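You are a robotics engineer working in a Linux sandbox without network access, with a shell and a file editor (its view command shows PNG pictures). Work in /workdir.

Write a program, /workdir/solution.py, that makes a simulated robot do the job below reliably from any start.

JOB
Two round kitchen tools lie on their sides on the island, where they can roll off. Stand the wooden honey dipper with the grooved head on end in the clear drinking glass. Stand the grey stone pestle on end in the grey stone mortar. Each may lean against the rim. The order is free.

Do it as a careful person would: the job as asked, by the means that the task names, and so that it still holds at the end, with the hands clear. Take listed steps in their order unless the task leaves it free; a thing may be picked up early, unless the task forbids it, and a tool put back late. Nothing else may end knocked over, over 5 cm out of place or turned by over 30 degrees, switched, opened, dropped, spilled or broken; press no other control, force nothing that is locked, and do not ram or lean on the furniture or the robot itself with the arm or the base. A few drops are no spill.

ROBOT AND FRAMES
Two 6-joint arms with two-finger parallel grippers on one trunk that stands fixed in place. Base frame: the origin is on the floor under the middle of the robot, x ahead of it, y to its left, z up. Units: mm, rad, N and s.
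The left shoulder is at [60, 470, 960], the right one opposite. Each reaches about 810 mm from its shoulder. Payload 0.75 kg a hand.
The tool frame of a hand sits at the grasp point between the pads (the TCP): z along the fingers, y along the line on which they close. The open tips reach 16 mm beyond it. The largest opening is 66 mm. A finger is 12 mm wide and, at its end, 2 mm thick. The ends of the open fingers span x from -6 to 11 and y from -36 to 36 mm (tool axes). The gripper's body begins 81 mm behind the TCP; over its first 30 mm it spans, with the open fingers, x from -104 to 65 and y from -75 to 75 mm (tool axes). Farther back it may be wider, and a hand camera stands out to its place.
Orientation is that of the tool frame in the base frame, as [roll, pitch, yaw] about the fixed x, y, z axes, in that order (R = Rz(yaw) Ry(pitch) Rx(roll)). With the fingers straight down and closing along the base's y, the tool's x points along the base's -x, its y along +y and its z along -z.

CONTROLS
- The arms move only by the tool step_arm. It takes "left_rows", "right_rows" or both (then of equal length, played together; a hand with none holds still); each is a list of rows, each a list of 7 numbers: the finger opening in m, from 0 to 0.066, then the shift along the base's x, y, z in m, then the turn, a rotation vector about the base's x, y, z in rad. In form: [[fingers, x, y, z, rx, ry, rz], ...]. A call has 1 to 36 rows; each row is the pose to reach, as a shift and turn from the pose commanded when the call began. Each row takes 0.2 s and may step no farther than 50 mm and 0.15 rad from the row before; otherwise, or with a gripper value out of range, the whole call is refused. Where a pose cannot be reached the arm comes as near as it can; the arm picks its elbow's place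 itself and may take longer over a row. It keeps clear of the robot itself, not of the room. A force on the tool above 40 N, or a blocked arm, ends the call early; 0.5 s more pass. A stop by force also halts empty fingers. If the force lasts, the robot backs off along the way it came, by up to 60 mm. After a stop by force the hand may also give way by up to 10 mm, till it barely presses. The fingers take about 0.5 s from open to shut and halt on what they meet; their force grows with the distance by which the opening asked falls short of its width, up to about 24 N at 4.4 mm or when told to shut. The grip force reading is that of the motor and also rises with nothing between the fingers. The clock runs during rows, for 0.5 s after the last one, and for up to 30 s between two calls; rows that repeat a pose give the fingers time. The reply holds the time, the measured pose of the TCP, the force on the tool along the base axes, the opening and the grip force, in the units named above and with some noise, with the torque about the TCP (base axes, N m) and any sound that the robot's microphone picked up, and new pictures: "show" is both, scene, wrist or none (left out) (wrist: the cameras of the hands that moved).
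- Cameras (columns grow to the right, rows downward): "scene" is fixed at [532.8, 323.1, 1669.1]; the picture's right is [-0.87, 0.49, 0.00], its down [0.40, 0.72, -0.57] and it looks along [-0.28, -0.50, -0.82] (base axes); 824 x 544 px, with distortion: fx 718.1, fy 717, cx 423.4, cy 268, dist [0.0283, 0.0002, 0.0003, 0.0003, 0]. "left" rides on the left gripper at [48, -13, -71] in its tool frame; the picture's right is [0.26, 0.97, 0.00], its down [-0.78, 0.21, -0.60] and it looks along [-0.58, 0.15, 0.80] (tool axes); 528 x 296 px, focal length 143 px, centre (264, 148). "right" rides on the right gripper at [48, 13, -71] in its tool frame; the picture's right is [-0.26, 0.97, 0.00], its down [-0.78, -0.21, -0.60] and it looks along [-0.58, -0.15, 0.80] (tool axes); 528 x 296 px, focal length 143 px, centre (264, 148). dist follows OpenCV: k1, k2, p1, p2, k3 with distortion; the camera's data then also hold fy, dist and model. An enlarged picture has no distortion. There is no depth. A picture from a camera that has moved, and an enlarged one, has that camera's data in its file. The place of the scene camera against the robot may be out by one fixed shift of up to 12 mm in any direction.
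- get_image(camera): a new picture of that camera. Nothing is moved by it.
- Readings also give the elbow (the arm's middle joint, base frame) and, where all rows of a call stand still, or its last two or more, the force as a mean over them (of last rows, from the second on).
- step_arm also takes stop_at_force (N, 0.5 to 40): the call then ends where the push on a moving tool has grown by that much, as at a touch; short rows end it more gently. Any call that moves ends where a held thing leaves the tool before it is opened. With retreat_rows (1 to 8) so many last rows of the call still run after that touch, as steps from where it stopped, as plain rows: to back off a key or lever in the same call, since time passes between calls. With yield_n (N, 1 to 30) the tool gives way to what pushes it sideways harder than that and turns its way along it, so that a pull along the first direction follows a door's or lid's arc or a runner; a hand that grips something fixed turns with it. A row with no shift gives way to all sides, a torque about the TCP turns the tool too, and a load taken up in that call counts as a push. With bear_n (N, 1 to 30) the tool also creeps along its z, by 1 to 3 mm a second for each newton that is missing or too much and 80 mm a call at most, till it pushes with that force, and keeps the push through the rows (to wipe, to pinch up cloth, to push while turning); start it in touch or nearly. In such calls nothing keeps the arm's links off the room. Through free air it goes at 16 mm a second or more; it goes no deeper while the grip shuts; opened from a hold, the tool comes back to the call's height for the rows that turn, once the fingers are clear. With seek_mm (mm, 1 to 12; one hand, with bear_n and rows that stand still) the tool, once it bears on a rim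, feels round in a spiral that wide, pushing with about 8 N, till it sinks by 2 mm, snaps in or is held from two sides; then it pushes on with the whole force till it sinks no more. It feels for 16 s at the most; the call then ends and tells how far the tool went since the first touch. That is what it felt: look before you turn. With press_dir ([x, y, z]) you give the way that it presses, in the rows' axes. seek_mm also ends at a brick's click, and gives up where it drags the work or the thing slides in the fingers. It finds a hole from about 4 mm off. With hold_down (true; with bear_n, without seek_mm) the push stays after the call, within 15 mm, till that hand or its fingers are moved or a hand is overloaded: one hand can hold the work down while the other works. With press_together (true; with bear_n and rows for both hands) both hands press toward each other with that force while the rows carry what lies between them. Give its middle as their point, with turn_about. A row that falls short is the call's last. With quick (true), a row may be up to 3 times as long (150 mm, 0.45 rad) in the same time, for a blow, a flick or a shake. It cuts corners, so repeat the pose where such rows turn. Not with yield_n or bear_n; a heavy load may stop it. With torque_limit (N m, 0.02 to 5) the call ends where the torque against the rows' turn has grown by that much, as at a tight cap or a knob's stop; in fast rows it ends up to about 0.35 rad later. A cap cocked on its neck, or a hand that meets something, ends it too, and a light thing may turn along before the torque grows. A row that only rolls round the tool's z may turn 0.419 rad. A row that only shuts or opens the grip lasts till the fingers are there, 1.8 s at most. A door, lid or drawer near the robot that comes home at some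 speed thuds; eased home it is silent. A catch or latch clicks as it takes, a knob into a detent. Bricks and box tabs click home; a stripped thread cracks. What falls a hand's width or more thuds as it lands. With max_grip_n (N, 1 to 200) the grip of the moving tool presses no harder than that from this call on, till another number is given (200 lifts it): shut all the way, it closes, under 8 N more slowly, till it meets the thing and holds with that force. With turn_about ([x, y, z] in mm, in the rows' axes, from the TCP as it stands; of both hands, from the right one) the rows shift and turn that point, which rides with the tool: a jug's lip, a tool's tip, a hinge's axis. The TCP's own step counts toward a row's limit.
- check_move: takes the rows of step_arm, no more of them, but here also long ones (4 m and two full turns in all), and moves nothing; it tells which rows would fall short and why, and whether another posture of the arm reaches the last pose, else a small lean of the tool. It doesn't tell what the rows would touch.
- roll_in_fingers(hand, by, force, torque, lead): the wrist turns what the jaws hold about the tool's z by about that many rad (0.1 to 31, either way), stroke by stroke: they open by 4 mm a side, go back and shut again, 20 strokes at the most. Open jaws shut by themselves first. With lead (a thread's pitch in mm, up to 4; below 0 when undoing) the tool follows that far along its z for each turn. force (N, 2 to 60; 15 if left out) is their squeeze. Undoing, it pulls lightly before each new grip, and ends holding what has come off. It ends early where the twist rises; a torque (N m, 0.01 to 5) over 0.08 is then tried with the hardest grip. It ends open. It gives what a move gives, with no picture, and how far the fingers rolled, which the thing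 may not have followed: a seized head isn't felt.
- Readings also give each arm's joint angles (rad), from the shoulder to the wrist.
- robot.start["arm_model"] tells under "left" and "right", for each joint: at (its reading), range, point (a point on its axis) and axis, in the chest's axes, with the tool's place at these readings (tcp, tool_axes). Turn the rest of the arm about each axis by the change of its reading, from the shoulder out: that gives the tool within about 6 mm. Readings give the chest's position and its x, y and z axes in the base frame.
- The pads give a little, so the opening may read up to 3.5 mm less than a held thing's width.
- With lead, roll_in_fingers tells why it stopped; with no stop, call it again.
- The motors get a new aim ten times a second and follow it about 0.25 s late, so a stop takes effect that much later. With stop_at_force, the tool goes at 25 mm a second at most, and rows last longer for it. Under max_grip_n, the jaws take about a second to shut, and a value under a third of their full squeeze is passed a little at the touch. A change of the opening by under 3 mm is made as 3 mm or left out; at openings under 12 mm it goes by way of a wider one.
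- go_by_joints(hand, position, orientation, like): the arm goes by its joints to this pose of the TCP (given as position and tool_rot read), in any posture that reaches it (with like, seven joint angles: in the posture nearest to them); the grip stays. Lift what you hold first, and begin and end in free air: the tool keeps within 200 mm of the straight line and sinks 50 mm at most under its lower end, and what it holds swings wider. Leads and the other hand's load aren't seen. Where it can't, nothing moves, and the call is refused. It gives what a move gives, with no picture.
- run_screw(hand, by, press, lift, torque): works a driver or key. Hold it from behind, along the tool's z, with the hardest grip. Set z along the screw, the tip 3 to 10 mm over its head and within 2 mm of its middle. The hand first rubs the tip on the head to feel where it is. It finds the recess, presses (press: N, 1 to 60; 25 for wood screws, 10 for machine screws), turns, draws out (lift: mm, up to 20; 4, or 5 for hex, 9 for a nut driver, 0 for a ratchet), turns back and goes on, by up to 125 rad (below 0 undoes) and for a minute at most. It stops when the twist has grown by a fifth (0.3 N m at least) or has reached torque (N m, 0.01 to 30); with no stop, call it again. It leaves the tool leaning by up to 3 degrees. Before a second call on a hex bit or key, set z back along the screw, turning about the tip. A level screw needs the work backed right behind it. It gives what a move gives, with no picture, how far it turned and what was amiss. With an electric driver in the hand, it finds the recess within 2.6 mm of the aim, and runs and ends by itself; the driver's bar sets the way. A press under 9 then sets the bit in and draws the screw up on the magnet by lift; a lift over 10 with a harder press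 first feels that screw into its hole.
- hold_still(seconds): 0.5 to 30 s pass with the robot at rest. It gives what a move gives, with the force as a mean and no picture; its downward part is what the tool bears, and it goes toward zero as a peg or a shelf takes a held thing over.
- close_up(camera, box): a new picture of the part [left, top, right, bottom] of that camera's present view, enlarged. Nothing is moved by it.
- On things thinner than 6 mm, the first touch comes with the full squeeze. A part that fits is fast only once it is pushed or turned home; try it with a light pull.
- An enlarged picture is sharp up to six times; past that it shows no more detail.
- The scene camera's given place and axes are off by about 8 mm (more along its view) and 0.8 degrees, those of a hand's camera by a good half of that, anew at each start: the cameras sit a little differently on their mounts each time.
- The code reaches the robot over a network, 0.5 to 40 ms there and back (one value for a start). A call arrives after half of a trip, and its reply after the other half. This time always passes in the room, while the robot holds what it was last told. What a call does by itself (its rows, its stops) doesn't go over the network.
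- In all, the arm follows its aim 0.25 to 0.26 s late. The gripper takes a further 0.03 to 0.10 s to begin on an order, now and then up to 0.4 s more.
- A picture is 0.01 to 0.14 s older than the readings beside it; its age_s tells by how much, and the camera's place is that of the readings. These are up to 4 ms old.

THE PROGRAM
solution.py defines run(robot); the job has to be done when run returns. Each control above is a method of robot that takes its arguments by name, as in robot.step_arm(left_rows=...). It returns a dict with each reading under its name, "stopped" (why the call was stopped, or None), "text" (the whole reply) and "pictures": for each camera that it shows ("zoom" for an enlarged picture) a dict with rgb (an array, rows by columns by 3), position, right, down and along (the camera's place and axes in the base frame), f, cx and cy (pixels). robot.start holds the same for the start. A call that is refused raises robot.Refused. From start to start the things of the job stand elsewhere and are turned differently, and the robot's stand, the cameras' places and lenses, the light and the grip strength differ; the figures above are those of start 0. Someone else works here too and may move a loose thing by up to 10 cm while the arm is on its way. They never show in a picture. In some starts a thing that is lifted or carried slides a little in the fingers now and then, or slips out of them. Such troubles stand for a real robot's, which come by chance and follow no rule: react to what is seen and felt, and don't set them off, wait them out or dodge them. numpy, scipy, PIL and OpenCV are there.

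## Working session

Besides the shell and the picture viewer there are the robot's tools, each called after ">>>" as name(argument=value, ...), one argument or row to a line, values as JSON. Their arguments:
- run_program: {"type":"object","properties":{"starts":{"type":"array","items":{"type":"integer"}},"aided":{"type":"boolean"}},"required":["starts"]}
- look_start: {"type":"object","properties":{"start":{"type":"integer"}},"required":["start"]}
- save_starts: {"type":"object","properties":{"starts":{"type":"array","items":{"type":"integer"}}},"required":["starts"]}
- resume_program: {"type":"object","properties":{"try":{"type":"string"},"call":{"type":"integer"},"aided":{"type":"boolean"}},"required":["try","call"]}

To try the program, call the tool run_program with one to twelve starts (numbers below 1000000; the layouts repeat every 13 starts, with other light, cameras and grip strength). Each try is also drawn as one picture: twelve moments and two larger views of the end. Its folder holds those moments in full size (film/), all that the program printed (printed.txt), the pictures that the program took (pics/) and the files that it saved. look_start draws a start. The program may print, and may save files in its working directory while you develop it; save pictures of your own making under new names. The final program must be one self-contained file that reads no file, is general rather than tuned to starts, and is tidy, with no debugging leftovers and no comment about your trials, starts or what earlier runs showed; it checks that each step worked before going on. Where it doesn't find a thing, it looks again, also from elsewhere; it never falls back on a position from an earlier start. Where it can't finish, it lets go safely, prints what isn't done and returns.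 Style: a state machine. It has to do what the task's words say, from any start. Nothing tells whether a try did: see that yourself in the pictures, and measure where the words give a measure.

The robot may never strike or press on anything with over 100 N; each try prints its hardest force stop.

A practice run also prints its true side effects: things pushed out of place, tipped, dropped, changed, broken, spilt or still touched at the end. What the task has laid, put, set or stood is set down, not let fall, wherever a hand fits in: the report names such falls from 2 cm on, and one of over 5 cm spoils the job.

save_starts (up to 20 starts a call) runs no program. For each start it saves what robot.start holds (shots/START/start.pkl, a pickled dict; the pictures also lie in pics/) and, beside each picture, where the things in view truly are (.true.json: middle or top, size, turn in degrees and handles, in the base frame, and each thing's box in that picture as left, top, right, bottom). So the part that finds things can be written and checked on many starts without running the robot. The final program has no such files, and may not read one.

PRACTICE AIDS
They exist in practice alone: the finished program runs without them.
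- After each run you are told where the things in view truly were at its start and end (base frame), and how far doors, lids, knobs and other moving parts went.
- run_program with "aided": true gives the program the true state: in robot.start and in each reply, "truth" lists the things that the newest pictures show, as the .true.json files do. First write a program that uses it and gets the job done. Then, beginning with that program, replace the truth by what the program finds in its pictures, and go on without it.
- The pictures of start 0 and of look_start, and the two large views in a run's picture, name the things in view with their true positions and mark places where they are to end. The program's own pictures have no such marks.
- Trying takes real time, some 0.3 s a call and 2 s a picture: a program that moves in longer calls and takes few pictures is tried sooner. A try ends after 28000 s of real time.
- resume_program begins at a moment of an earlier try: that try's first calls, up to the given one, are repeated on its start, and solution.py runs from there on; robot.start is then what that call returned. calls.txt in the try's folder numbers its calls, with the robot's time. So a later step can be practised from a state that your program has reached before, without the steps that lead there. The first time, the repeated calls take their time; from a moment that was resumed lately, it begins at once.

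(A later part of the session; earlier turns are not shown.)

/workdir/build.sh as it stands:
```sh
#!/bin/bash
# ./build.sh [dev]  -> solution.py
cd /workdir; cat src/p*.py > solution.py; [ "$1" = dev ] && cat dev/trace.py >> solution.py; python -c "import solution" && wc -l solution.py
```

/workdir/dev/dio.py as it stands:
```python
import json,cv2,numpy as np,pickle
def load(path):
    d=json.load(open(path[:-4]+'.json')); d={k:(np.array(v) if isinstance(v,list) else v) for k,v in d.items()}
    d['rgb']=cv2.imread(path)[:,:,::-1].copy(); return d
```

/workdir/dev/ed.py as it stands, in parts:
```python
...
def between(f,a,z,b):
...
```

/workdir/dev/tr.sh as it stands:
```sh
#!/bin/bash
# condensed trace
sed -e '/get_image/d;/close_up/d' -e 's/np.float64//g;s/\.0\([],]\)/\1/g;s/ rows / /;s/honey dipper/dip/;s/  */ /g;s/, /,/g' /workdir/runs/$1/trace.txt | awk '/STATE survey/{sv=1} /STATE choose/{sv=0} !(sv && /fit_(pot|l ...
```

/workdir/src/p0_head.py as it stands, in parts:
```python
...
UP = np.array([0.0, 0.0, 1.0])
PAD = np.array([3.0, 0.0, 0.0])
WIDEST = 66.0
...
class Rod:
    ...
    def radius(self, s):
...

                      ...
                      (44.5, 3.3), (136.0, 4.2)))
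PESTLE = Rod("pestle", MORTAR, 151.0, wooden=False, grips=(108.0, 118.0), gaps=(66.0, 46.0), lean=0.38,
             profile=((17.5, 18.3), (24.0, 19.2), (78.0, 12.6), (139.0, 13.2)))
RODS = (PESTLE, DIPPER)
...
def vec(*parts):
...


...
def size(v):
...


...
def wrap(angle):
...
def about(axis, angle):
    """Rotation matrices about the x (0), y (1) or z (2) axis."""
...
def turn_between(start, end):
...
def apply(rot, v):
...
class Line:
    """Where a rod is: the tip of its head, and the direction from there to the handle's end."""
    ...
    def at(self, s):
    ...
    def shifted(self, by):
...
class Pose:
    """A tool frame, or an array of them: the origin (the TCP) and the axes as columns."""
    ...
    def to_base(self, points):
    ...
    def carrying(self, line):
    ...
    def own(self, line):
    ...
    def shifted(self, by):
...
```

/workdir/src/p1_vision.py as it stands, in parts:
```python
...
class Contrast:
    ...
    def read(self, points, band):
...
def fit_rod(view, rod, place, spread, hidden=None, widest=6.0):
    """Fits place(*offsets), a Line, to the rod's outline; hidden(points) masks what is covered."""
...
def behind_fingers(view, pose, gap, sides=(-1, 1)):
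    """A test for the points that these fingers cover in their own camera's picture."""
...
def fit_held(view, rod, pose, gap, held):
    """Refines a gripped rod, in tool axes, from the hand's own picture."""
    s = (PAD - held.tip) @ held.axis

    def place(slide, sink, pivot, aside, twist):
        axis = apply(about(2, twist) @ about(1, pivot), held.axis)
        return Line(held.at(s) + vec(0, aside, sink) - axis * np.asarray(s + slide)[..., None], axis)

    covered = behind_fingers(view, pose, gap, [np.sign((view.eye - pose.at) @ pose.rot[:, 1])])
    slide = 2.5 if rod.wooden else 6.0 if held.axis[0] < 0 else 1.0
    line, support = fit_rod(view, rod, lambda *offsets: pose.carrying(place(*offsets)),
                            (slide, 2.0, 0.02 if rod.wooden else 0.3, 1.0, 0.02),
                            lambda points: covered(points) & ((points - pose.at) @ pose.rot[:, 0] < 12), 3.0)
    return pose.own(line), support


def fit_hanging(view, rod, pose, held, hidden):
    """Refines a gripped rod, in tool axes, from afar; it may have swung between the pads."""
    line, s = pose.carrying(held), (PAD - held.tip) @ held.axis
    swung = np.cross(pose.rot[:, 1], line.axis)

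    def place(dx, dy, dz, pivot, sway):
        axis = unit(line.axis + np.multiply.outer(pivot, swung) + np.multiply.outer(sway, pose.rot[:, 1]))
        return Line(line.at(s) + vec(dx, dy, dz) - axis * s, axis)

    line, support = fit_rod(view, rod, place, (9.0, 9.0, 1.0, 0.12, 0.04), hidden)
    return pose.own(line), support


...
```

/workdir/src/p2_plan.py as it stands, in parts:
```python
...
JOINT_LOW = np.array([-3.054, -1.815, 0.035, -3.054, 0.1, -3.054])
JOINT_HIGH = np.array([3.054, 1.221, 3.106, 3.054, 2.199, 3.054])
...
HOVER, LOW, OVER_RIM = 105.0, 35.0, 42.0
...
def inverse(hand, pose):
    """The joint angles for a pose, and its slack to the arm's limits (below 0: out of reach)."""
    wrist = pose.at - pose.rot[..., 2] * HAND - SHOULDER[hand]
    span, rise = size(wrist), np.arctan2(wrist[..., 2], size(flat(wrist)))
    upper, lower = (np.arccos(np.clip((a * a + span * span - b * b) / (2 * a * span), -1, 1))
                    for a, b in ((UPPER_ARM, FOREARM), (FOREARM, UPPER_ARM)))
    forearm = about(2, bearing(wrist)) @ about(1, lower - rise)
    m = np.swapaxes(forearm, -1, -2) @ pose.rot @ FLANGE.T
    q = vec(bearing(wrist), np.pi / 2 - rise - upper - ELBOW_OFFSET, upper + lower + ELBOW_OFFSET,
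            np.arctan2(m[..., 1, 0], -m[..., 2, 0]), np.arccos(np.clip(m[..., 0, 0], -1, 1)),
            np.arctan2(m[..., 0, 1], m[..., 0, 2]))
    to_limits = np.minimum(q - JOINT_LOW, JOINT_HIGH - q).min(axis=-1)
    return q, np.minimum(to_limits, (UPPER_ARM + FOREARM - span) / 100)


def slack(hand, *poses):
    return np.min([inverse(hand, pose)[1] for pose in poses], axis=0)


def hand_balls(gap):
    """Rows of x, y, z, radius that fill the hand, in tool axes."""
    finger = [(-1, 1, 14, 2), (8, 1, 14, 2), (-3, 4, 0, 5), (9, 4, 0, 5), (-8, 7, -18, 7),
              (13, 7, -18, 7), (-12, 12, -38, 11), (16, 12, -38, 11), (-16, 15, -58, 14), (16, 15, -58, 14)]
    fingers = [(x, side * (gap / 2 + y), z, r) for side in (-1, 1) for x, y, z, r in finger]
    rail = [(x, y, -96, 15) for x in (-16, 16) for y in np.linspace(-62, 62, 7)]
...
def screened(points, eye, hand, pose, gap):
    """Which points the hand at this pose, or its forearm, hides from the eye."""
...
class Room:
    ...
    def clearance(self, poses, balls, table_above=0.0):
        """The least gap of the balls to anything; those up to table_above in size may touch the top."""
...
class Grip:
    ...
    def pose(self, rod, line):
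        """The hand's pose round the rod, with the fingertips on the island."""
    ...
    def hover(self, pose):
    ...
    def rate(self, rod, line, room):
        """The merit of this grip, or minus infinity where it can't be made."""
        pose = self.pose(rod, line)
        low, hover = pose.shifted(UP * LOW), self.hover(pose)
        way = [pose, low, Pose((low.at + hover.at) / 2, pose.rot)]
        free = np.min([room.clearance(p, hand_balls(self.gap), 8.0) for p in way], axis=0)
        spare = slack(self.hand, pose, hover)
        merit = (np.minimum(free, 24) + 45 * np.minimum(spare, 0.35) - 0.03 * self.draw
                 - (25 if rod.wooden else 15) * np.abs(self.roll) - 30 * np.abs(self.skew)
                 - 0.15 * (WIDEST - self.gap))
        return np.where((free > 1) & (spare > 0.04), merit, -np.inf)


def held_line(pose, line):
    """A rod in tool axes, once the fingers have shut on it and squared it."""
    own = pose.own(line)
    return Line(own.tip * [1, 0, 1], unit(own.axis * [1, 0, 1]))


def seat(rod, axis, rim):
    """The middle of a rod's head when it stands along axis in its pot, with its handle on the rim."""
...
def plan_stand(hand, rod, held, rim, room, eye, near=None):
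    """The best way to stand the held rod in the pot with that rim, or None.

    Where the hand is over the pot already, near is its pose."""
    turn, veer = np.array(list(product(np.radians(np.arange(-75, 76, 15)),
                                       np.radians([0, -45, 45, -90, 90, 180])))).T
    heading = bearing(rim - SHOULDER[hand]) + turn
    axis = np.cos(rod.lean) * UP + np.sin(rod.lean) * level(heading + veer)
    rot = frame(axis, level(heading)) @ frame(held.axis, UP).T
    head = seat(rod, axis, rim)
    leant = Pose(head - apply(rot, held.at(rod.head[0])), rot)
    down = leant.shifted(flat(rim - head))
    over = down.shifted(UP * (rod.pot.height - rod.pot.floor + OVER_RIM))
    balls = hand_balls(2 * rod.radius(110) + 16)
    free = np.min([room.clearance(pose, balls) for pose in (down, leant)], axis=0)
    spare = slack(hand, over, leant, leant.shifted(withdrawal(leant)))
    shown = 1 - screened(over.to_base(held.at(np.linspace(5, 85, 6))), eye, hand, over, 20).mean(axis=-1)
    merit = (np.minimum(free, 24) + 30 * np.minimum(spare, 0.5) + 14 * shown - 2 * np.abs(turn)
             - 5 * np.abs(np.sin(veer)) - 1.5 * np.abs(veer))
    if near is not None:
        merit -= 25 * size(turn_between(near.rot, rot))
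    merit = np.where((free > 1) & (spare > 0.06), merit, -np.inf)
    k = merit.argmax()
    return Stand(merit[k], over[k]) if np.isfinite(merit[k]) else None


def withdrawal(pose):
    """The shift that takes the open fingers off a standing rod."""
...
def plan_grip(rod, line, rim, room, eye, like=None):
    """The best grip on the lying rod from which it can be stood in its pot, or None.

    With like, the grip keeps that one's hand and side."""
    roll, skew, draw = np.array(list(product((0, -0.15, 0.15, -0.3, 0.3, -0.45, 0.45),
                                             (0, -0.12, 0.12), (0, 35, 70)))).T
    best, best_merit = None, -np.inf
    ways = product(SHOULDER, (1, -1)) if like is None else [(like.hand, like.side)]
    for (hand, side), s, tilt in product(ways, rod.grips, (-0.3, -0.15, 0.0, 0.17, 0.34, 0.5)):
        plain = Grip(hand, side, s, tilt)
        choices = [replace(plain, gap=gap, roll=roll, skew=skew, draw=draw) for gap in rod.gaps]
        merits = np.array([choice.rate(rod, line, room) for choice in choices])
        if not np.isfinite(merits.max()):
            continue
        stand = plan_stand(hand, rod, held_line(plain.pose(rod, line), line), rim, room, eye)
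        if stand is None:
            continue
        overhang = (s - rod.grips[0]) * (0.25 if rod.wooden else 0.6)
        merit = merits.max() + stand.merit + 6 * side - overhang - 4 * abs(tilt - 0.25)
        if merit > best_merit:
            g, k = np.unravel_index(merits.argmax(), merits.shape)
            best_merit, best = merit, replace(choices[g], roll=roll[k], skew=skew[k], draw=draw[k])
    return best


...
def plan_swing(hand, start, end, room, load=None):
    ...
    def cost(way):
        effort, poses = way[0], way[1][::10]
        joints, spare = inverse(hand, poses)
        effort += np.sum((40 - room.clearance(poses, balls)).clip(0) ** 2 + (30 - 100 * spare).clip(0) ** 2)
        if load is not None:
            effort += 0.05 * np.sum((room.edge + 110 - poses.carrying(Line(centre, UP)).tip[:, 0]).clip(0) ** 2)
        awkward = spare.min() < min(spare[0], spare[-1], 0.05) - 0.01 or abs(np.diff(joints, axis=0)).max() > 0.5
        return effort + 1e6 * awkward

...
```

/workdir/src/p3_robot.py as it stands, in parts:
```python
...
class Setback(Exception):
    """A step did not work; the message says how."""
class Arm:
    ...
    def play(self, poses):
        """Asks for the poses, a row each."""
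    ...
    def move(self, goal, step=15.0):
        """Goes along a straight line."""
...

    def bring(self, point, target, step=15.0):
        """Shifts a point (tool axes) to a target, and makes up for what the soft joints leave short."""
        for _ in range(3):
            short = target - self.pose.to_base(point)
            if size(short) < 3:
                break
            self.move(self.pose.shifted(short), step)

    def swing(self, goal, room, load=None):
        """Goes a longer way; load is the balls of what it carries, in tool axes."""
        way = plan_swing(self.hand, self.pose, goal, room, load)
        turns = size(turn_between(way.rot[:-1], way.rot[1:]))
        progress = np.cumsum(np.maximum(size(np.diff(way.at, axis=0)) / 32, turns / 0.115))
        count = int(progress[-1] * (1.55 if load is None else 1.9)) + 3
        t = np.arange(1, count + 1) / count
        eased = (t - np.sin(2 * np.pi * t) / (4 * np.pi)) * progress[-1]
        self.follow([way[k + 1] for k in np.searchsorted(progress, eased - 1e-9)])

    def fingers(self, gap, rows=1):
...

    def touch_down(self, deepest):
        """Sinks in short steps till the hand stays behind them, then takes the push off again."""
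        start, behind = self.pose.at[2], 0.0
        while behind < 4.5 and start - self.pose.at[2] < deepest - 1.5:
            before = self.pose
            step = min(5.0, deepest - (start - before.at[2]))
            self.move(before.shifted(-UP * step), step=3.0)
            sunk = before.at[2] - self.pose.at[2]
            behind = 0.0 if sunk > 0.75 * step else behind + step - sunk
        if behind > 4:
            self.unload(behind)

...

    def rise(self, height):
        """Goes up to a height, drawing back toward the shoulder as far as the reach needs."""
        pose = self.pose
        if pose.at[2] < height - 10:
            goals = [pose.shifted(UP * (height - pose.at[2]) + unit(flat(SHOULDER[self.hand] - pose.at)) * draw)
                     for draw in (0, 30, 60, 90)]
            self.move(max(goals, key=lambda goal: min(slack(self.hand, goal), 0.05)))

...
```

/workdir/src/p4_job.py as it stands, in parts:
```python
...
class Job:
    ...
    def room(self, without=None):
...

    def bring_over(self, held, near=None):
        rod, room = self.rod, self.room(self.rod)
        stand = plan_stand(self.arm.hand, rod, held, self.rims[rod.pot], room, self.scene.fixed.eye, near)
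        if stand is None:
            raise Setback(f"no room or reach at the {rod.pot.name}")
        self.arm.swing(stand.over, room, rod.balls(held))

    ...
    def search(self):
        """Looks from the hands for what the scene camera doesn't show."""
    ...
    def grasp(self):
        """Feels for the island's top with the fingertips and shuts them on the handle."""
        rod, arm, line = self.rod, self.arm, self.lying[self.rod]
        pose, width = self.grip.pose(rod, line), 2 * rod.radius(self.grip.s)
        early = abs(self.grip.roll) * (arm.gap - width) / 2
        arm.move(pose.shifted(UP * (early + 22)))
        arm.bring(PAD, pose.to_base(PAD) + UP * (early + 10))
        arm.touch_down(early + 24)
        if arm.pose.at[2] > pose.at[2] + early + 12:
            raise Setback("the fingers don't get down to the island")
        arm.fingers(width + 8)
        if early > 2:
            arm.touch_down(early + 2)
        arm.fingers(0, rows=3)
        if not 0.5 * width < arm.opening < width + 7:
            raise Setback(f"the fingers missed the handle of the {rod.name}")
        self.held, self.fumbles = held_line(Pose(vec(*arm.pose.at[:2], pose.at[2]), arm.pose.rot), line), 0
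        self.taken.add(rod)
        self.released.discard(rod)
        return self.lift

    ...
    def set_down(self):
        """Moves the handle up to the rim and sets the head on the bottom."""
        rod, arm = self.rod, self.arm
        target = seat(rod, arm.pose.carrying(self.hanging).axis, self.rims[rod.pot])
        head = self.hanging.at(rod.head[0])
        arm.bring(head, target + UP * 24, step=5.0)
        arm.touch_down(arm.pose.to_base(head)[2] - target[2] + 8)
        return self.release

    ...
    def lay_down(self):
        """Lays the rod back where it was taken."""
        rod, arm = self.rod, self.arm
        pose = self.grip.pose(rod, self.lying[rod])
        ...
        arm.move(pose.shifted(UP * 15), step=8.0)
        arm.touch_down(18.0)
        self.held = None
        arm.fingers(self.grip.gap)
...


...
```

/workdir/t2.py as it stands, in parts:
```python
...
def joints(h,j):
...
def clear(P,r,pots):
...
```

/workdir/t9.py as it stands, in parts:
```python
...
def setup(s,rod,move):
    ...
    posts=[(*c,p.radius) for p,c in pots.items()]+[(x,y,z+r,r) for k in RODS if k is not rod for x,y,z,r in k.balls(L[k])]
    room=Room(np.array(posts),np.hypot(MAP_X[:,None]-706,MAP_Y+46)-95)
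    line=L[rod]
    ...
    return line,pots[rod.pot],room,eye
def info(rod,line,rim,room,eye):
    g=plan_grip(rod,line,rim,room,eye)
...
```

```bash
cd /workdir; python - <<'E'
import sys; sys.path.insert(0,'dev'); from ed import *
sub('p0','grips=(108.0, 118.0)','grips=(96.0, 106.0, 116.0)')
between('p3','    def bring','    def swing','''    def bring(self, point, target, step=15.0):
        """Shifts a point (tool axes) across and down to a target, making up for the soft joints."""
        for _ in range(3):
            short = np.minimum(target - self.pose.to_base(point), [np.inf, np.inf, 0.0])
            if size(short * [1, 1, 0.5]) < 3:
                break
            self.move(self.pose.shifted(short), step)

''')
between('p3','    def touch_down','    def rise','''    def sink(self, lowest):
        """Sinks in short steps to a height, or till the hand stays behind. Returns by how much it does."""
        behind, patience = 0.0, 14.0
        while behind < patience and self.pose.at[2] > lowest + 1.5:
            before = self.pose
            step = min(5.0, before.at[2] - lowest)
            self.move(before.shifted(-UP * step), step=3.0)
            behind += step - (before.at[2] - self.pose.at[2])
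            if before.at[2] - self.pose.at[2] > 0.7 * step:
                behind, patience = 0.0, 4.5
        return behind

    def touch_down(self, lowest, clear=0.5):
        """Sinks till the hand rests on something, then eases it just clear. Returns the height of rest."""
        pushed, rest = self.sink(lowest), self.pose
        if pushed > 4:
            for step in [pushed + 7] + [2.5] * 9:
                self.play([self.pose.shifted(UP * step)])
                if self.pose.at[2] > rest.at[2] + clear:
                    break
            self.sides = np.sign(inverse(self.hand, rest.shifted(UP * 5))[0] - inverse(self.hand, rest)[0])
        return rest.at[2]

''')
between('p4','        arm.touch_down(early + 24)','        arm.fingers(0, rows=3)','''        touched = arm.touch_down(pose.at[2] - 14, clear=2.0)
        if touched > pose.at[2] + early + 12:
            raise Setback("the fingers don't get down to the island")
        arm.fingers(width + 6)
        arm.sink(touched - early + (-0.8 if rod.wooden else 3.0))
''')
sub('p4','''"""Feels for the island's top with the fingertips and shuts them on the handle."""''',
'''"""Feels for the island's top, narrows the fingers just over it, and shuts them on the handle."""''')
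sub('p4','''        arm.touch_down(arm.pose.to_base(head)[2] - target[2] + 8)''','''        arm.touch_down(arm.pose.at[2] - arm.pose.to_base(head)[2] + target[2] - 10)''')
sub('p4','arm.touch_down(18.0)','arm.touch_down(pose.at[2] - 3)')
sub('p2','''    to_limits = np.minimum(q - JOINT_LOW, JOINT_HIGH - q).min(axis=-1)
''','''    to_limits = 2 * np.minimum(q - JOINT_LOW, JOINT_HIGH - q).min(axis=-1)
''')
sub('p2','''def slack(hand, *poses):
    return np.min([inverse(hand, pose)[1] for pose in poses], axis=0)
''','''def slack(hand, *poses):
    return np.min([inverse(hand, pose)[1] for pose in poses], axis=0)


def strain(hand, *poses):
    """A cost that grows as the poses near the arm's limits, and is endless beyond them."""
    spare = slack(hand, *poses)
    return np.where(spare > 0.05, 250 * (0.45 - spare).clip(0) ** 2, np.inf)
''')
between('p2','        spare = slack(self.hand, pose, hover)','def held_line','''        merit = (np.minimum(free, 24) - strain(self.hand, pose, low, hover) - 0.03 * self.draw
                 - (25 if rod.wooden else 15) * np.abs(self.roll) - 30 * np.abs(self.skew)
                 - 0.15 * (WIDEST - self.gap))
        return np.where(free > 1, merit, -np.inf)


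''')
between('p2','    spare = slack(hand, over, leant','    k = merit.argmax()','''    shown = 1 - screened(over.to_base(held.at(np.linspace(5, 85, 6))), eye, hand, over, 20).mean(axis=-1)
    merit = (np.minimum(free, 24) - strain(hand, over, leant, leant.shifted(withdrawal(leant)))
             + 14 * shown - 2 * np.abs(turn) - 5 * np.abs(np.sin(veer)) - 1.5 * np.abs(veer))
    if near is not None:
        merit -= 25 * size(turn_between(near.rot, rot))
    merit = np.where(free > 1, merit, -np.inf)
''')
sub('p2','(0.25 if rod.wooden else 0.6)','(0.25 if rod.wooden else 0.8)')
sub('p2','''            effort += 0.05 * np.sum(''','''            drooped = Pose(poses.at, np.broadcast_to(np.eye(3), poses.rot.shape))
            head = np.array([[0, 0, -size(load[0, :3]), load[0, 3]]])
            effort += np.sum((20 - room.clearance(drooped, head, np.inf)).clip(0) ** 2)
            effort += 0.05 * np.sum(''')
between('p1','    s = (PAD - held.tip) @ held.axis\n\n    def place(slide','def fit_hanging','''    s, up = (PAD - held.tip) @ held.axis, UP @ pose.rot
    droop = 0.0 if rod.wooden else wrap(np.arctan2(up[0], up[2]) - np.arctan2(held.axis[0], held.axis[2]))

    def place(slide, sink, pivot, aside, twist):
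        axis = apply(about(2, twist) @ about(1, pivot + droop / 2), held.axis)
        return Line(held.at(s) + vec(0, aside, sink) - axis * np.asarray(s + slide)[..., None], axis)

    covered = behind_fingers(view, pose, gap, [np.sign((view.eye - pose.at) @ pose.rot[:, 1])])
    spread = ((2.5, 2.0, 0.02, 1.0, 0.02) if rod.wooden else
              (5.0 if held.axis[0] < 0 else 1.0, 4.0, 0.15 + abs(droop) / 3, 1.0, 0.02))
    line, support = fit_rod(view, rod, lambda *offsets: pose.carrying(place(*offsets)), spread,
                            lambda points: covered(points) & ((points - pose.at) @ pose.rot[:, 0] < 12), 3.0)
    return pose.own(line), support


''')
E
sed -i 's/room=Room(np.array(posts),np.hypot(MAP_X\[:,None\]-706,MAP_Y+46)-95)/room=Room(np.array(posts),np.hypot(MAP_X[:,None]-706,MAP_Y+46)-95,270)/' t9.py
python - <<'E'
s=open('/workdir/t9.py').read(); i=s.index('def info'); 
s=s[:i]+'''def stand(g,rod,held,rim,room,eye):
    st=plan_stand(g.hand,rod,held,rim,room,eye)
    if st is None: return -1,-1,-1
    ax=st.over.carrying(held).axis; leant=Pose(seat(rod,ax,rim)-apply(st.over.rot,held.at(rod.head[0])),st.over.rot)
    return room.clearance(leant,hand_balls(2*rod.radius(110)+16)),slack(g.hand,st.over),1-screened(st.over.to_base(held.at(np.linspace(5,85,6))),eye,g.hand,st.over,20).mean()
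def info(rod,line,rim,room,eye):
    g=plan_grip(rod,line,rim,room,eye)
    if g is None: return None,
    P=g.pose(rod,line); held=held_line(P,line); ax=apply(about(1,-g.side*0.8),held.axis); sw=Line(held.at(g.s)-ax*g.s,ax)
    return g,room.clearance(P,hand_balls(g.gap),8),slack(g.hand,P,P.shifted(UP*LOW),g.hover(P)),*stand(g,rod,held,rim,room,eye),*(stand(g,rod,sw,rim,room,eye) if rod is PESTLE else (0,0,0))
for s in range(13):
    for rod in RODS:
        t=time.time(); g,*v=info(rod,*setup(s,rod,False))
        print(s,rod.name[:3],g.hand[0],g.side,*[float(x) for x in(g.s,g.tilt,g.gap,g.roll,g.skew,g.draw)],'| %.0f %.2f | %.0f %.2f %.1f | %.0f %.2f %.1f'%tuple(v))
print(time.time()-t)
if len(sys.argv)>1:
  for rod in RODS:
    R=[info(rod,*setup(s%13,rod,True)) for s in range(78)]
    print(rod.name,'none',sum(r[0] is None for r in R),'side-',sum(r[0] is not None and r[0].side<0 for r in R)); print(np.percentile([r[1:] for r in R if r[0]],[2,10,25],axis=0).round(2))
'''
open('/workdir/t9.py','w').write(s)
E
./build.sh dev; python t9.py 1
```

```text
1385 solution.py
0 pes r 1 106.0 0.34 66.0 0.0 0.0 0.0 | 37 0.88 | 19 0.96 0.8 | 19 1.29 1.0
0 hon r 1 122.0 0.34 48.0 0.0 0.0 0.0 | 37 0.66 | 29 0.76 1.0 | 0 0.00 0.0
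1 pes r 1 116.0 0.34 66.0 0.0 0.0 0.0 | 37 1.32 | 25 0.46 1.0 | 28 0.56 1.0
1 hon l 1 122.0 0.5 48.0 0.0 0.0 0.0 | 32 0.39 | 29 0.94 1.0 | 0 0.00 0.0
2 pes r 1 106.0 0.34 66.0 0.0 0.0 0.0 | 37 1.27 | 19 0.69 0.7 | 19 0.83 1.0
2 hon l 1 122.0 0.5 48.0 0.0 0.0 0.0 | 32 1.18 | 29 0.68 1.0 | 0 0.00 0.0
3 pes r 1 106.0 0.34 66.0 0.0 0.0 0.0 | 37 1.67 | 19 0.84 0.8 | 19 1.02 1.0
3 hon r 1 122.0 0.34 48.0 0.0 0.0 0.0 | 25 0.86 | 29 0.63 1.0 | 0 0.00 0.0
4 pes r 1 106.0 0.34 66.0 0.0 0.0 0.0 | 27 0.95 | 19 0.98 1.0 | 19 1.23 1.0
4 hon l 1 122.0 0.34 48.0 0.15 0.12 35.0 | 31 0.41 | 28 0.60 0.8 | 0 0.00 0.0
5 pes r 1 106.0 0.34 66.0 0.0 0.0 0.0 | 37 0.89 | 19 0.83 1.0 | 19 1.25 1.0
5 hon l 1 122.0 0.5 48.0 0.0 0.12 0.0 | 27 1.03 | 28 1.07 1.0 | 0 0.00 0.0
6 pes r 1 106.0 0.34 66.0 0.0 0.0 0.0 | 37 0.91 | 19 1.20 1.0 | 19 1.21 1.0
6 hon l 1 114.0 0.17 48.0 0.15 0.0 0.0 | 26 1.02 | 18 0.78 1.0 | 0 0.00 0.0
7 pes r 1 116.0 0.5 66.0 0.0 0.0 0.0 | 32 0.74 | 30 0.69 1.0 | 28 0.18 1.0
7 hon l 1 122.0 0.34 48.0 0.0 0.0 0.0 | 37 1.11 | 28 0.94 1.0 | 0 0.00 0.0
8 pes r 1 106.0 0.34 66.0 0.0 0.0 0.0 | 37 1.39 | 19 1.25 1.0 | 19 1.21 1.0
8 hon r 1 122.0 0.17 48.0 -0.15 0.0 35.0 | 32 0.56 | 27 0.33 1.0 | 0 0.00 0.0
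9 pes r 1 116.0 0.34 66.0 0.0 0.0 0.0 | 37 1.45 | 25 0.47 1.0 | 28 0.57 1.0
9 hon l 1 122.0 0.17 48.0 0.3 0.0 35.0 | 29 0.43 | 22 0.87 1.0 | 0 0.00 0.0
10 pes r 1 106.0 0.34 66.0 0.0 0.0 0.0 | 30 1.54 | 19 0.90 1.0 | 19 1.39 1.0
10 hon l 1 122.0 0.17 48.0 0.0 0.0 35.0 | 30 0.53 | 20 0.43 1.0 | 0 0.00 0.0
11 pes r -1 96.0 0.0 46.0 0.0 0.0 35.0 | 7 0.39 | 10 0.54 1.0 | 13 0.68 1.0
11 hon r 1 122.0 0.34 48.0 0.3 0.0 35.0 | 25 0.38 | 29 0.42 1.0 | 0 0.00 0.0
12 pes r 1 106.0 0.34 66.0 0.0 0.0 0.0 | 37 1.19 | 19 1.15 1.0 | 19 1.22 1.0
12 hon l 1 122.0 0.34 48.0 0.0 0.0 0.0 | 37 0.83 | 28 1.22 1.0 | 0 0.00 0.0
0.3028526306152344
pestle none 0 side- 8
[[10.51  0.26  7.77  0.46  0.67 12.12  0.18  1.  ]
 [22.98  0.44 11.87  0.47  0.83 18.03  0.56  1.  ]
 [27.23  0.71 19.04  0.62  1.   18.8   0.64  1.  ]]
honey dipper none 0 side- 0
[[ 8.9   0.31  4.42  0.22  0.83  0.    0.    0.  ]
 [19.96  0.37 17.07  0.43  1.    0.    0.    0.  ]
 [23.06  0.42 26.84  0.56  1.    0.    0.    0.  ]]
```

```bash
cd /workdir; python - <<'E'
import sys; sys.path.insert(0,'dev'); from ed import *
sub('p0','grips=(96.0, 106.0, 116.0)','grips=(100.0, 112.0)')
sub('p2','(0.25 if rod.wooden else 0.8)','(0.25 if rod.wooden else 1.2)')
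E
./build.sh dev; python t9.py | grep pes
cat > dev/sum.py <<'E'
import sys,glob,pickle,numpy as np,re
for run in sorted(sum([glob.glob(f'/workdir/runs/{a}*') for a in sys.argv[1:]],[])):
    T=open(run+'/trace.txt').read().split('\n'); st=''; out=[]; z=None
    for l in T:
        w=l.split()
        if l.startswith('STATE'):
            st=w[1]; rod=w[2][:3]
            if st=='lift': out.append('|'+rod)
            if st=='release': out.append('rel' + ('(touch)' if touched else '(free)'))
            touched=False
        elif 'fit_held' in l or 'fit_hanging' in l:
            m=re.search(r'lean (\d+) s (\d+) z0 (\S+) tilt (\S+) sup (\S+) err (.*)',l); e=m[6].replace('.0','').replace(' ','')
            if 'fit_hanging' in l: out.append(f'L{m[1]}{e}')
            elif st=='lift': out.append(f's{m[2]}t{m[4]}/{m[5]}')
        elif '!!' in l: out.append('!'+st)
        elif ' 1 rows' in l and st=='set_down': touched=True
        if 'SHORT' in l: out.append('SHORT')
    print(run.split('start')[1],' '.join(out))
E
```

```text
1385 solution.py
0 pes r 1 100.0 0.34 66.0 0.0 0.0 0.0 | 37 0.86 | 13 0.83 0.8 | 13 1.11 1.0
1 pes r 1 100.0 0.5 66.0 0.0 0.0 0.0 | 32 1.11 | 13 0.73 1.0 | 12 0.28 0.8
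2 pes r 1 100.0 0.34 66.0 0.0 0.0 0.0 | 37 1.28 | 13 0.74 0.7 | 13 1.05 1.0
3 pes r 1 100.0 0.34 66.0 0.0 0.0 0.0 | 37 1.68 | 13 0.94 0.7 | 13 1.22 1.0
4 pes r 1 100.0 0.34 66.0 0.0 0.0 0.0 | 28 0.96 | 13 1.03 1.0 | 13 1.19 1.0
5 pes r 1 100.0 0.34 66.0 0.0 0.0 0.0 | 37 0.87 | 13 0.88 1.0 | 13 1.22 1.0
6 pes r 1 100.0 0.34 66.0 0.0 0.0 0.0 | 37 0.89 | 13 1.25 1.0 | 13 1.17 1.0
7 pes r 1 100.0 0.34 66.0 0.0 0.0 0.0 | 37 0.52 | 9 0.40 1.0 | 13 0.53 1.0
8 pes r 1 100.0 0.34 66.0 0.0 0.0 0.0 | 37 1.36 | 13 1.22 1.0 | 13 1.17 1.0
9 pes r 1 100.0 0.5 66.0 0.0 0.0 0.0 | 32 1.27 | 13 0.73 1.0 | 12 0.29 0.8
10 pes r 1 100.0 0.34 66.0 0.0 0.0 0.0 | 28 1.55 | 13 0.94 1.0 | 13 1.17 1.0
11 pes r -1 100.0 -0.15 46.0 -0.15 0.0 35.0 | 15 0.50 | 5 1.29 1.0 | 14 0.59 1.0
12 pes r 1 100.0 0.34 66.0 0.0 0.0 0.0 | 37 1.16 | 13 1.13 1.0 | 13 1.18 1.0
```

>>> run_program(
  starts=[14,20,21,22,24,26,28,29],
  aided=true,
)

```text
start 14: the program ran to its end; ended at 230 s after 159 calls; force stops 0; side effects: none; picture: runs/013_start14/film.png
truly, at the start (base frame, mm): honey dipper middle [312.0, 85.0, 912.0], turned -65.0 degrees; pestle middle [316.0, -134.0, 919.0], turned 82.0 degrees; mortar top [514.0, -23.0, 924.0], turned -30.0 degrees; tumbler middle [465.0, 162.0, 946.0], turned -35.0 degrees; mortar middle [514.0, -23.0, 945.0], turned -30.0 degrees; piece of bread middle [649.0, -6.0, 980.0]; piece of bread middle [649.0, -24.0, 961.0]; piece of bread middle [664.0, -42.0, 971.0]; piece of bread middle [655.0, -3.0, 961.0]; piece of bread middle [658.0, -17.0, 947.0]; piece of bread middle [673.0, -25.0, 968.0]; piece of bread middle [664.0, 26.0, 974.0]; piece of bread middle [687.0, 1.0, 981.0]; piece of bread middle [694.0, -7.0, 964.0]
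truly, at the end (base frame, mm): honey dipper middle [474.0, 141.0, 977.0], turned 122.0 degrees; pestle middle [495.0, 9.0, 996.0], turned -65.0 degrees; mortar top [514.0, -23.0, 924.0], turned -30.0 degrees; parsley sprig middle [562.0, -428.0, 909.0], turned 94.0 degrees; tumbler middle [465.0, 162.0, 946.0], turned -35.0 degrees
lift: stopped in row 10 (left hand): the held thing left the tool; the commanded pose is now the measured one
lift: stopped in row 6 (left hand): the held thing left the tool; the commanded pose is now the measured one
The pestle stands in the mortar.
The honey dipper stands in the glass.
{'pes': 24, 'hon': 23} cpu 27

start 20: the program ran to its end; ended at 168 s after 108 calls; force stops 0; side effects: none; picture: runs/013_start20/film.png
truly, at the start (base frame, mm): honey dipper middle [334.0, 138.0, 912.0], turned 30.0 degrees; pestle middle [364.0, -210.0, 919.0], turned 54.0 degrees; mortar top [511.0, -9.0, 924.0], turned -95.0 degrees; mortar middle [511.0, -9.0, 945.0], turned -95.0 degrees; tumbler middle [528.0, 190.0, 946.0], turned -35.0 degrees; piece of bread middle [649.0, -5.0, 980.0]; piece of bread middle [664.0, -42.0, 971.0]; piece of bread middle [649.0, 9.0, 950.0]; piece of bread middle [659.0, -35.0, 953.0]; piece of bread middle [673.0, -25.0, 968.0]; piece of bread middle [664.0, 26.0, 974.0]; piece of bread middle [655.0, 34.0, 950.0]; piece of bread middle [684.0, -54.0, 956.0]; piece of bread middle [687.0, 1.0, 981.0]; piece of bread middle [694.0, -7.0, 964.0]; piece of bread middle [702.0, -45.0, 968.0]
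truly, at the end (base frame, mm): honey dipper middle [547.0, 177.0, 977.0], turned 142.0 degrees; pestle middle [505.0, -36.0, 988.0], turned 68.0 degrees; mortar top [511.0, -9.0, 924.0], turned -95.0 degrees; parsley sprig middle [562.0, -428.0, 909.0], turned 94.0 degrees; tumbler middle [528.0, 190.0, 946.0], turned -34.0 degrees; parsley sprig middle [612.0, -385.0, 909.0], turned 86.0 degrees
The pestle stands in the mortar.
The honey dipper stands in the glass.
{'pes': 34, 'hon': 24} cpu 24

start 21: the program ran to its end; ended at 170 s after 109 calls; force stops 0; side effects: none; picture: runs/013_start21/film.png
truly, at the start (base frame, mm): honey dipper middle [357.0, 44.0, 912.0], turned 113.0 degrees; tumbler top [456.0, 203.0, 912.0], turned -49.0 degrees; pestle middle [347.0, -105.0, 919.0], turned 19.0 degrees; mortar top [460.0, -262.0, 924.0], turned 160.0 degrees; tumbler middle [456.0, 203.0, 946.0], turned -49.0 degrees; mortar middle [460.0, -262.0, 945.0], turned 160.0 degrees; piece of bread middle [649.0, -6.0, 980.0]; piece of bread middle [649.0, -24.0, 961.0]; piece of bread middle [664.0, 26.0, 974.0]; piece of bread middle [655.0, -3.0, 961.0]; piece of bread middle [664.0, -42.0, 971.0]; piece of bread middle [673.0, -25.0, 968.0]; piece of bread middle [691.0, 58.0, 977.0]; piece of bread middle [683.0, 51.0, 956.0]; piece of bread middle [687.0, 1.0, 981.0]; piece of bread middle [694.0, -7.0, 964.0]
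truly, at the end (base frame, mm): honey dipper middle [440.0, 212.0, 974.0], turned -45.0 degrees; tumbler top [456.0, 199.0, 912.0], turned -49.0 degrees; pestle middle [488.0, -283.0, 996.0], turned 148.0 degrees; mortar middle [460.0, -262.0, 945.0], turned 160.0 degrees; tumbler middle [456.0, 199.0, 946.0], turned -49.0 degrees; parsley sprig middle [562.0, -428.0, 909.0], turned 94.0 degrees
The pestle stands in the mortar.
The honey dipper stands in the glass.
{'pes': 25, 'hon': 18} cpu 26

start 22: the program ran to its end; ended at 151 s after 103 calls; force stops 0; side effects: none; picture: runs/013_start22/film.png
truly, at the start (base frame, mm): honey dipper middle [406.0, -46.0, 912.0], turned -124.0 degrees; tumbler top [542.0, 172.0, 912.0], turned 173.0 degrees; pestle middle [409.0, -324.0, 919.0], turned -15.0 degrees; mortar top [556.0, -72.0, 924.0], turned -152.0 degrees; mortar middle [556.0, -72.0, 945.0], turned -152.0 degrees; tumbler middle [542.0, 172.0, 946.0], turned 173.0 degrees; piece of bread middle [699.0, -74.0, 961.0]; piece of bread middle [699.0, -55.0, 980.0]; piece of bread middle [714.0, -92.0, 971.0]; piece of bread middle [705.0, -53.0, 961.0]
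truly, at the end (base frame, mm): honey dipper middle [569.0, 173.0, 979.0], turned -176.0 degrees; pestle middle [534.0, -69.0, 980.0], turned -8.0 degrees; mortar top [556.0, -72.0, 924.0], turned -152.0 degrees; parsley sprig middle [612.0, -478.0, 909.0], turned 94.0 degrees
The pestle stands in the mortar.
The honey dipper stands in the glass.
{'pes': 35, 'hon': 18} cpu 19

start 24: the program ran to its end; ended at 136 s after 74 calls; force stops 0; side effects: none; picture: runs/013_start24/film.png
truly, at the start (base frame, mm): honey dipper middle [368.0, -36.0, 912.0], turned -57.0 degrees; tumbler top [509.0, -59.0, 912.0], turned 88.0 degrees; pestle middle [504.0, -203.0, 919.0], turned -173.0 degrees; mortar top [547.0, -323.0, 924.0], turned 101.0 degrees; mortar middle [547.0, -323.0, 945.0], turned 101.0 degrees; tumbler middle [509.0, -59.0, 946.0], turned 88.0 degrees; parsley sprig middle [612.0, -478.0, 909.0], turned 94.0 degrees; parsley sprig middle [662.0, -435.0, 909.0], turned 86.0 degrees; piece of bread middle [699.0, -55.0, 980.0]
truly, at the end (base frame, mm): honey dipper middle [519.0, -38.0, 978.0], turned -133.0 degrees; tumbler top [509.0, -59.0, 912.0], turned 88.0 degrees; pestle middle [585.0, -244.0, 919.0], turned -171.0 degrees; mortar top [547.0, -323.0, 924.0], turned 101.0 degrees; mortar middle [547.0, -323.0, 945.0], turned 101.0 degrees; parsley sprig middle [612.0, -478.0, 909.0], turned 94.0 degrees
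NOT DONE: the pestle is not seen standing in the mortar (no room or reach to take it).
The honey dipper stands in the glass.
{'hon': 23} cpu 27

start 26: the program ran to its end; ended at 213 s after 136 calls; force stops 0; side effects: none; picture: runs/013_start26/film.png
truly, at the start (base frame, mm): honey dipper middle [346.0, 33.0, 912.0], turned 94.0 degrees; tumbler top [529.0, 34.0, 912.0], turned -7.0 degrees; pestle middle [391.0, -225.0, 919.0], turned 57.0 degrees; mortar top [535.0, -214.0, 924.0], turned -172.0 degrees; mortar middle [535.0, -214.0, 945.0], turned -172.0 degrees; tumbler middle [529.0, 34.0, 946.0], turned -7.0 degrees; piece of bread middle [699.0, -74.0, 961.0]; piece of bread middle [699.0, -55.0, 980.0]
truly, at the end (base frame, mm): honey dipper middle [503.0, 18.0, 977.0], turned 26.0 degrees; tumbler top [529.0, 34.0, 912.0], turned -7.0 degrees; pestle middle [499.0, -231.0, 994.0], turned 25.0 degrees; mortar top [535.0, -214.0, 924.0], turned -172.0 degrees; mortar middle [535.0, -214.0, 945.0], turned -172.0 degrees; parsley sprig middle [612.0, -478.0, 909.0], turned 94.0 degrees
lift: stopped in row 6 (right hand): the held thing left the tool; the commanded pose is now the measured one
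The pestle stands in the mortar.
The honey dipper stands in the glass.
{'pes': 26, 'hon': 19} cpu 32

start 28: the program ran to its end; ended at 165 s after 110 calls; force stops 0; side effects: none; picture: runs/013_start28/film.png
truly, at the start (base frame, mm): honey dipper middle [351.0, 64.0, 912.0], turned -82.0 degrees; pestle middle [357.0, -243.0, 919.0], turned -59.0 degrees; mortar top [510.0, -115.0, 924.0], turned 103.0 degrees; tumbler middle [448.0, 91.0, 946.0], turned 138.0 degrees; mortar middle [510.0, -115.0, 945.0], turned 103.0 degrees; parsley sprig middle [562.0, -428.0, 909.0], turned 94.0 degrees; piece of bread middle [649.0, -5.0, 980.0]; piece of bread middle [664.0, 26.0, 974.0]; parsley sprig middle [612.0, -385.0, 909.0], turned 86.0 degrees; piece of bread middle [687.0, 1.0, 981.0]; piece of bread middle [691.0, 58.0, 977.0]; piece of bread middle [702.0, -45.0, 968.0]; piece of bread middle [716.0, -30.0, 982.0]
truly, at the end (base frame, mm): honey dipper middle [455.0, 70.0, 977.0], turned 109.0 degrees; tumbler top [448.0, 91.0, 912.0], turned 138.0 degrees; pestle middle [525.0, -82.0, 994.0], turned -121.0 degrees; mortar top [510.0, -115.0, 924.0], turned 103.0 degrees; parsley sprig middle [562.0, -428.0, 909.0], turned 94.0 degrees
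The pestle stands in the mortar.
The honey dipper stands in the glass.
{'pes': 30, 'hon': 24} cpu 24

start 29: the program ran to its end; ended at 205 s after 139 calls; force stops 0; side effects: none; picture: runs/013_start29/film.png
truly, at the start (base frame, mm): honey dipper middle [390.0, -23.0, 912.0], turned 75.0 degrees; pestle middle [332.0, -272.0, 919.0], turned -32.0 degrees; mortar top [521.0, -172.0, 924.0], turned 58.0 degrees; tumbler middle [508.0, 120.0, 946.0], turned 24.0 degrees; mortar middle [521.0, -172.0, 945.0], turned 58.0 degrees; piece of bread middle [649.0, -56.0, 980.0]; piece of bread middle [649.0, -74.0, 961.0]; piece of bread middle [664.0, -24.0, 974.0]; piece of bread middle [664.0, -92.0, 971.0]; piece of bread middle [673.0, -75.0, 968.0]; piece of bread middle [691.0, 8.0, 977.0]; parsley sprig middle [562.0, -478.0, 909.0], turned 94.0 degrees; piece of bread middle [687.0, -49.0, 981.0]; piece of bread middle [702.0, -95.0, 968.0]; parsley sprig middle [612.0, -435.0, 909.0], turned 86.0 degrees
truly, at the end (base frame, mm): honey dipper middle [480.0, 107.0, 979.0], turned 17.0 degrees; pestle middle [554.0, -168.0, 993.0], turned -171.0 degrees; parsley sprig middle [562.0, -478.0, 909.0], turned 94.0 degrees; parsley sprig middle [612.0, -435.0, 909.0], turned 86.0 degrees
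lift: stopped in row 10 (right hand): the held thing left the tool; the commanded pose is now the measured one
The pestle stands in the mortar.
The honey dipper stands in the glass.
{'pes': 35, 'hon': 16} cpu 36
```

```bash
cd /workdir; python dev/sum.py 013; for s in 20 22; do dev/tr.sh 013_start$s 125 | awk '/STATE lower pes/{p=1} /STATE survey/{p=0} p' | grep -v "fit_pot\|fit_lying" | head -32; done
```

```text
14 |pes s106t19/0.93 L24[-7,0,1] L22[-7,1,3] rel(touch) |hon !lift |hon !lift |hon s132t14/0.91 L21[-2,-4,2] L20[-2,-2,3] rel(touch)
20 |pes s97t67/0.73 L18[3,11,12] L16[3,12,13] rel(touch) |hon s127t16/0.92 L21[6,-5,2] L20[5,-5,2] rel(touch)
21 |pes s105t15/0.92 L26[7,6,4] L24[5,8,3] rel(touch) |hon s127t17/0.72 L17[-9,18,-9] L18[-11,21,-12] rel(free)
22 |pes s112t43/0.86 L24[-14,-0,-10] L23[-16,2,-10] rel(touch) |hon s125t6/0.91 L17[-5,4,-3] L17[-5,2,-2] rel(touch)
24 |hon s117t17/0.92 L18[1,4,7] L18[-0,3,6] rel(touch)
26 |pes !lift |pes s104t74/0.75 L21[1,2,9] L22[1,1,8] rel(touch) |hon s127t15/0.92 L18[-7,8,-6] L18[-5,7,-6] rel(touch)
28 |pes s105t17/0.93 L26[4,7,8] L25[2,7,7] rel(touch) |hon s127t15/0.9 L22[1,-1,-2] L22[2,-2,-2] rel(touch)
29 |pes s106t22/0.93 L26[-12,1,-1] L27[-9,1,3] rel(touch) |hon !lift |hon s127t15/0.91 L13[-5,2,-1] L14[-6,4,-5] rel(touch)
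STATE lower pestle bias [2,15,0]
 38 t 72.2 r 3 [0,-7,-20,14] -> [496.8,-37,1097.9] F [26.4,23.6,9] op 26.2 
 39 t 73.8 r 5 [0,-1,0,-26] -> [495.4,-38.4,1070.9] F [24.5,21.3,4.6] op 26.2 
 40 t 75.1 r 4 [0,-0,2,-24] -> [494.9,-38.2,1047] F [23.6,19.7,3.5] op 26.2 
 fit 19 fit_held pestle [499,-34,1027] yaw 64 lean 13 s 97 z0 -1 tilt 66 sup 0.47 err [-1,-1,12]
 fit 21 fit_hanging pestle [503,-21,1028] yaw 70 lean 16 s 100 z0 3 tilt 69 sup 0.95 err [3,12,13]
STATE set_down pestle bias [2,15,0]
 43 t 78.1 r 6 [0,-5,-21,-7] -> [485.5,-55.4,1045] F [21.1,19.7,2] op 26.2 
 44 t 79.3 r 3 [0,4,-5,-6] -> [487.2,-58.1,1042.9] F [18.8,18.9,3.2] op 26.1 
 45 t 80.4 r 3 [0,2,-2,-4] -> [488.7,-60.8,1040.7] F [19.2,19.4,3.7] op 26.1 
 46 t 81.6 r 3 [0,0,0,-5] -> [489,-61.1,1038.6] F [20,17.9,4.8] op 26.2 
 47 t 82.7 r 3 [0,-0,-0,-5] -> [489,-61,1035.9] F [18.5,17.4,3.4] op 26.2 
 48 t 83.9 r 3 [0,-0,0,-5] -> [489,-61.3,1033.2] F [18,18.5,5.1] op 26.2 
 49 t 85.0 r 3 [0,0,0,-5] -> [488.7,-61.6,1030.8] F [18.2,16.7,5.7] op 26.2 
 50 t 86.2 r 3 [0,0,-0,-5] -> [488.5,-61.7,1029] F [16.1,16.7,6.9] op 26.2 
 51 t 87.3 r 3 [0,0,0,-5] -> [488.5,-61.7,1026.8] F [16.3,15.9,6.5] op 26.2 
 52 t 88.1 r 1 [0,0,0,23] -> [488.7,-67.2,1036.9] F [-9.1,-5.7,-10.1] op 26.2 
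STATE release pestle bias [2,15,0]
 53 t 89.2 r 3 [31,0,0,0] -> [489,-67,1041.6] F [-6.5,-4,-7.1] op 31.2 
 54 t 90.4 r 2 [44,0,0,0] -> [490.1,-67.1,1043.2] F [-0.3,0.1,-2.9] op 44.2 
 55 t 92.7 r 9 [44,-18,-37,66] -> [475.4,-101.4,1100] F [1.7,0.9,-7.7] op 44.2 
STATE lower pestle bias [-6,3,0]
 32 t 58.8 r 3 [0,14,-20,7] -> [535.5,-80.2,1114] F [13.1,17.7,-1.6] op 26.4 
 33 t 60.3 r 5 [0,-4,2,-28] -> [531.6,-81.5,1087.3] F [17.7,24.6,1.3] op 26.4 
 34 t 61.8 r 5 [0,3,3,-45] -> [530.4,-82.6,1064.4] F [4.9,7.8,2.6] op 26.4 
 fit 12 fit_held pestle [537,-83,1024] yaw -10 lean 18 s 113 z0 -3 tilt 42 sup 0.91 err [-0,-14,-13]
 fit 14 fit_hanging pestle [521,-67,1026] yaw -10 lean 23 s 104 z0 -15 tilt 47 sup 0.93 err [-16,2,-10]
STATE set_down pestle bias [-6,3,0]
 37 t 64.6 r 5 [0,-16,-4,11] -> [517.5,-82.2,1055.1] F [16.1,22.3,-2.4] op 26.4 
 38 t 65.8 r 3 [0,2,2,-25] -> [516.1,-83.7,1046] F [7.4,11.5,1.2] op 26.4 
 39 t 66.9 r 3 [0,-0,0,-5] -> [515.9,-83.9,1042.9] F [6.1,10.5,1.2] op 26.4 
 40 t 68.0 r 3 [0,0,0,-5] -> [515.5,-84.1,1040.5] F [5.8,8.7,1.4] op 26.4 
 41 t 68.8 r 1 [0,0,0,12] -> [515.5,-84.3,1041.2] F [-6.3,-10.4,-8.2] op 26.4 
STATE release pestle bias [-6,3,0]
 42 t 70.1 r 3 [31,0,0,0] -> [515.9,-84.1,1045.7] F [-4.3,-7.5,-5.6] op 31.4 
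 43 t 71.1 r 2 [44,0,0,0] -> [515.9,-84,1046.1] F [-1.3,-3.4,-4.3] op 44.2 
 44 t 73.4 r 9 [44,-60,8,39] -> [459.3,-73.1,1084.5] F [12.4,20,1.4] op 44.2 
 45 t 74.6 r 3 [44,0,1,18] -> [459.2,-72,1097.6] F [1.3,-1.3,-8.2] op 44.2 
```

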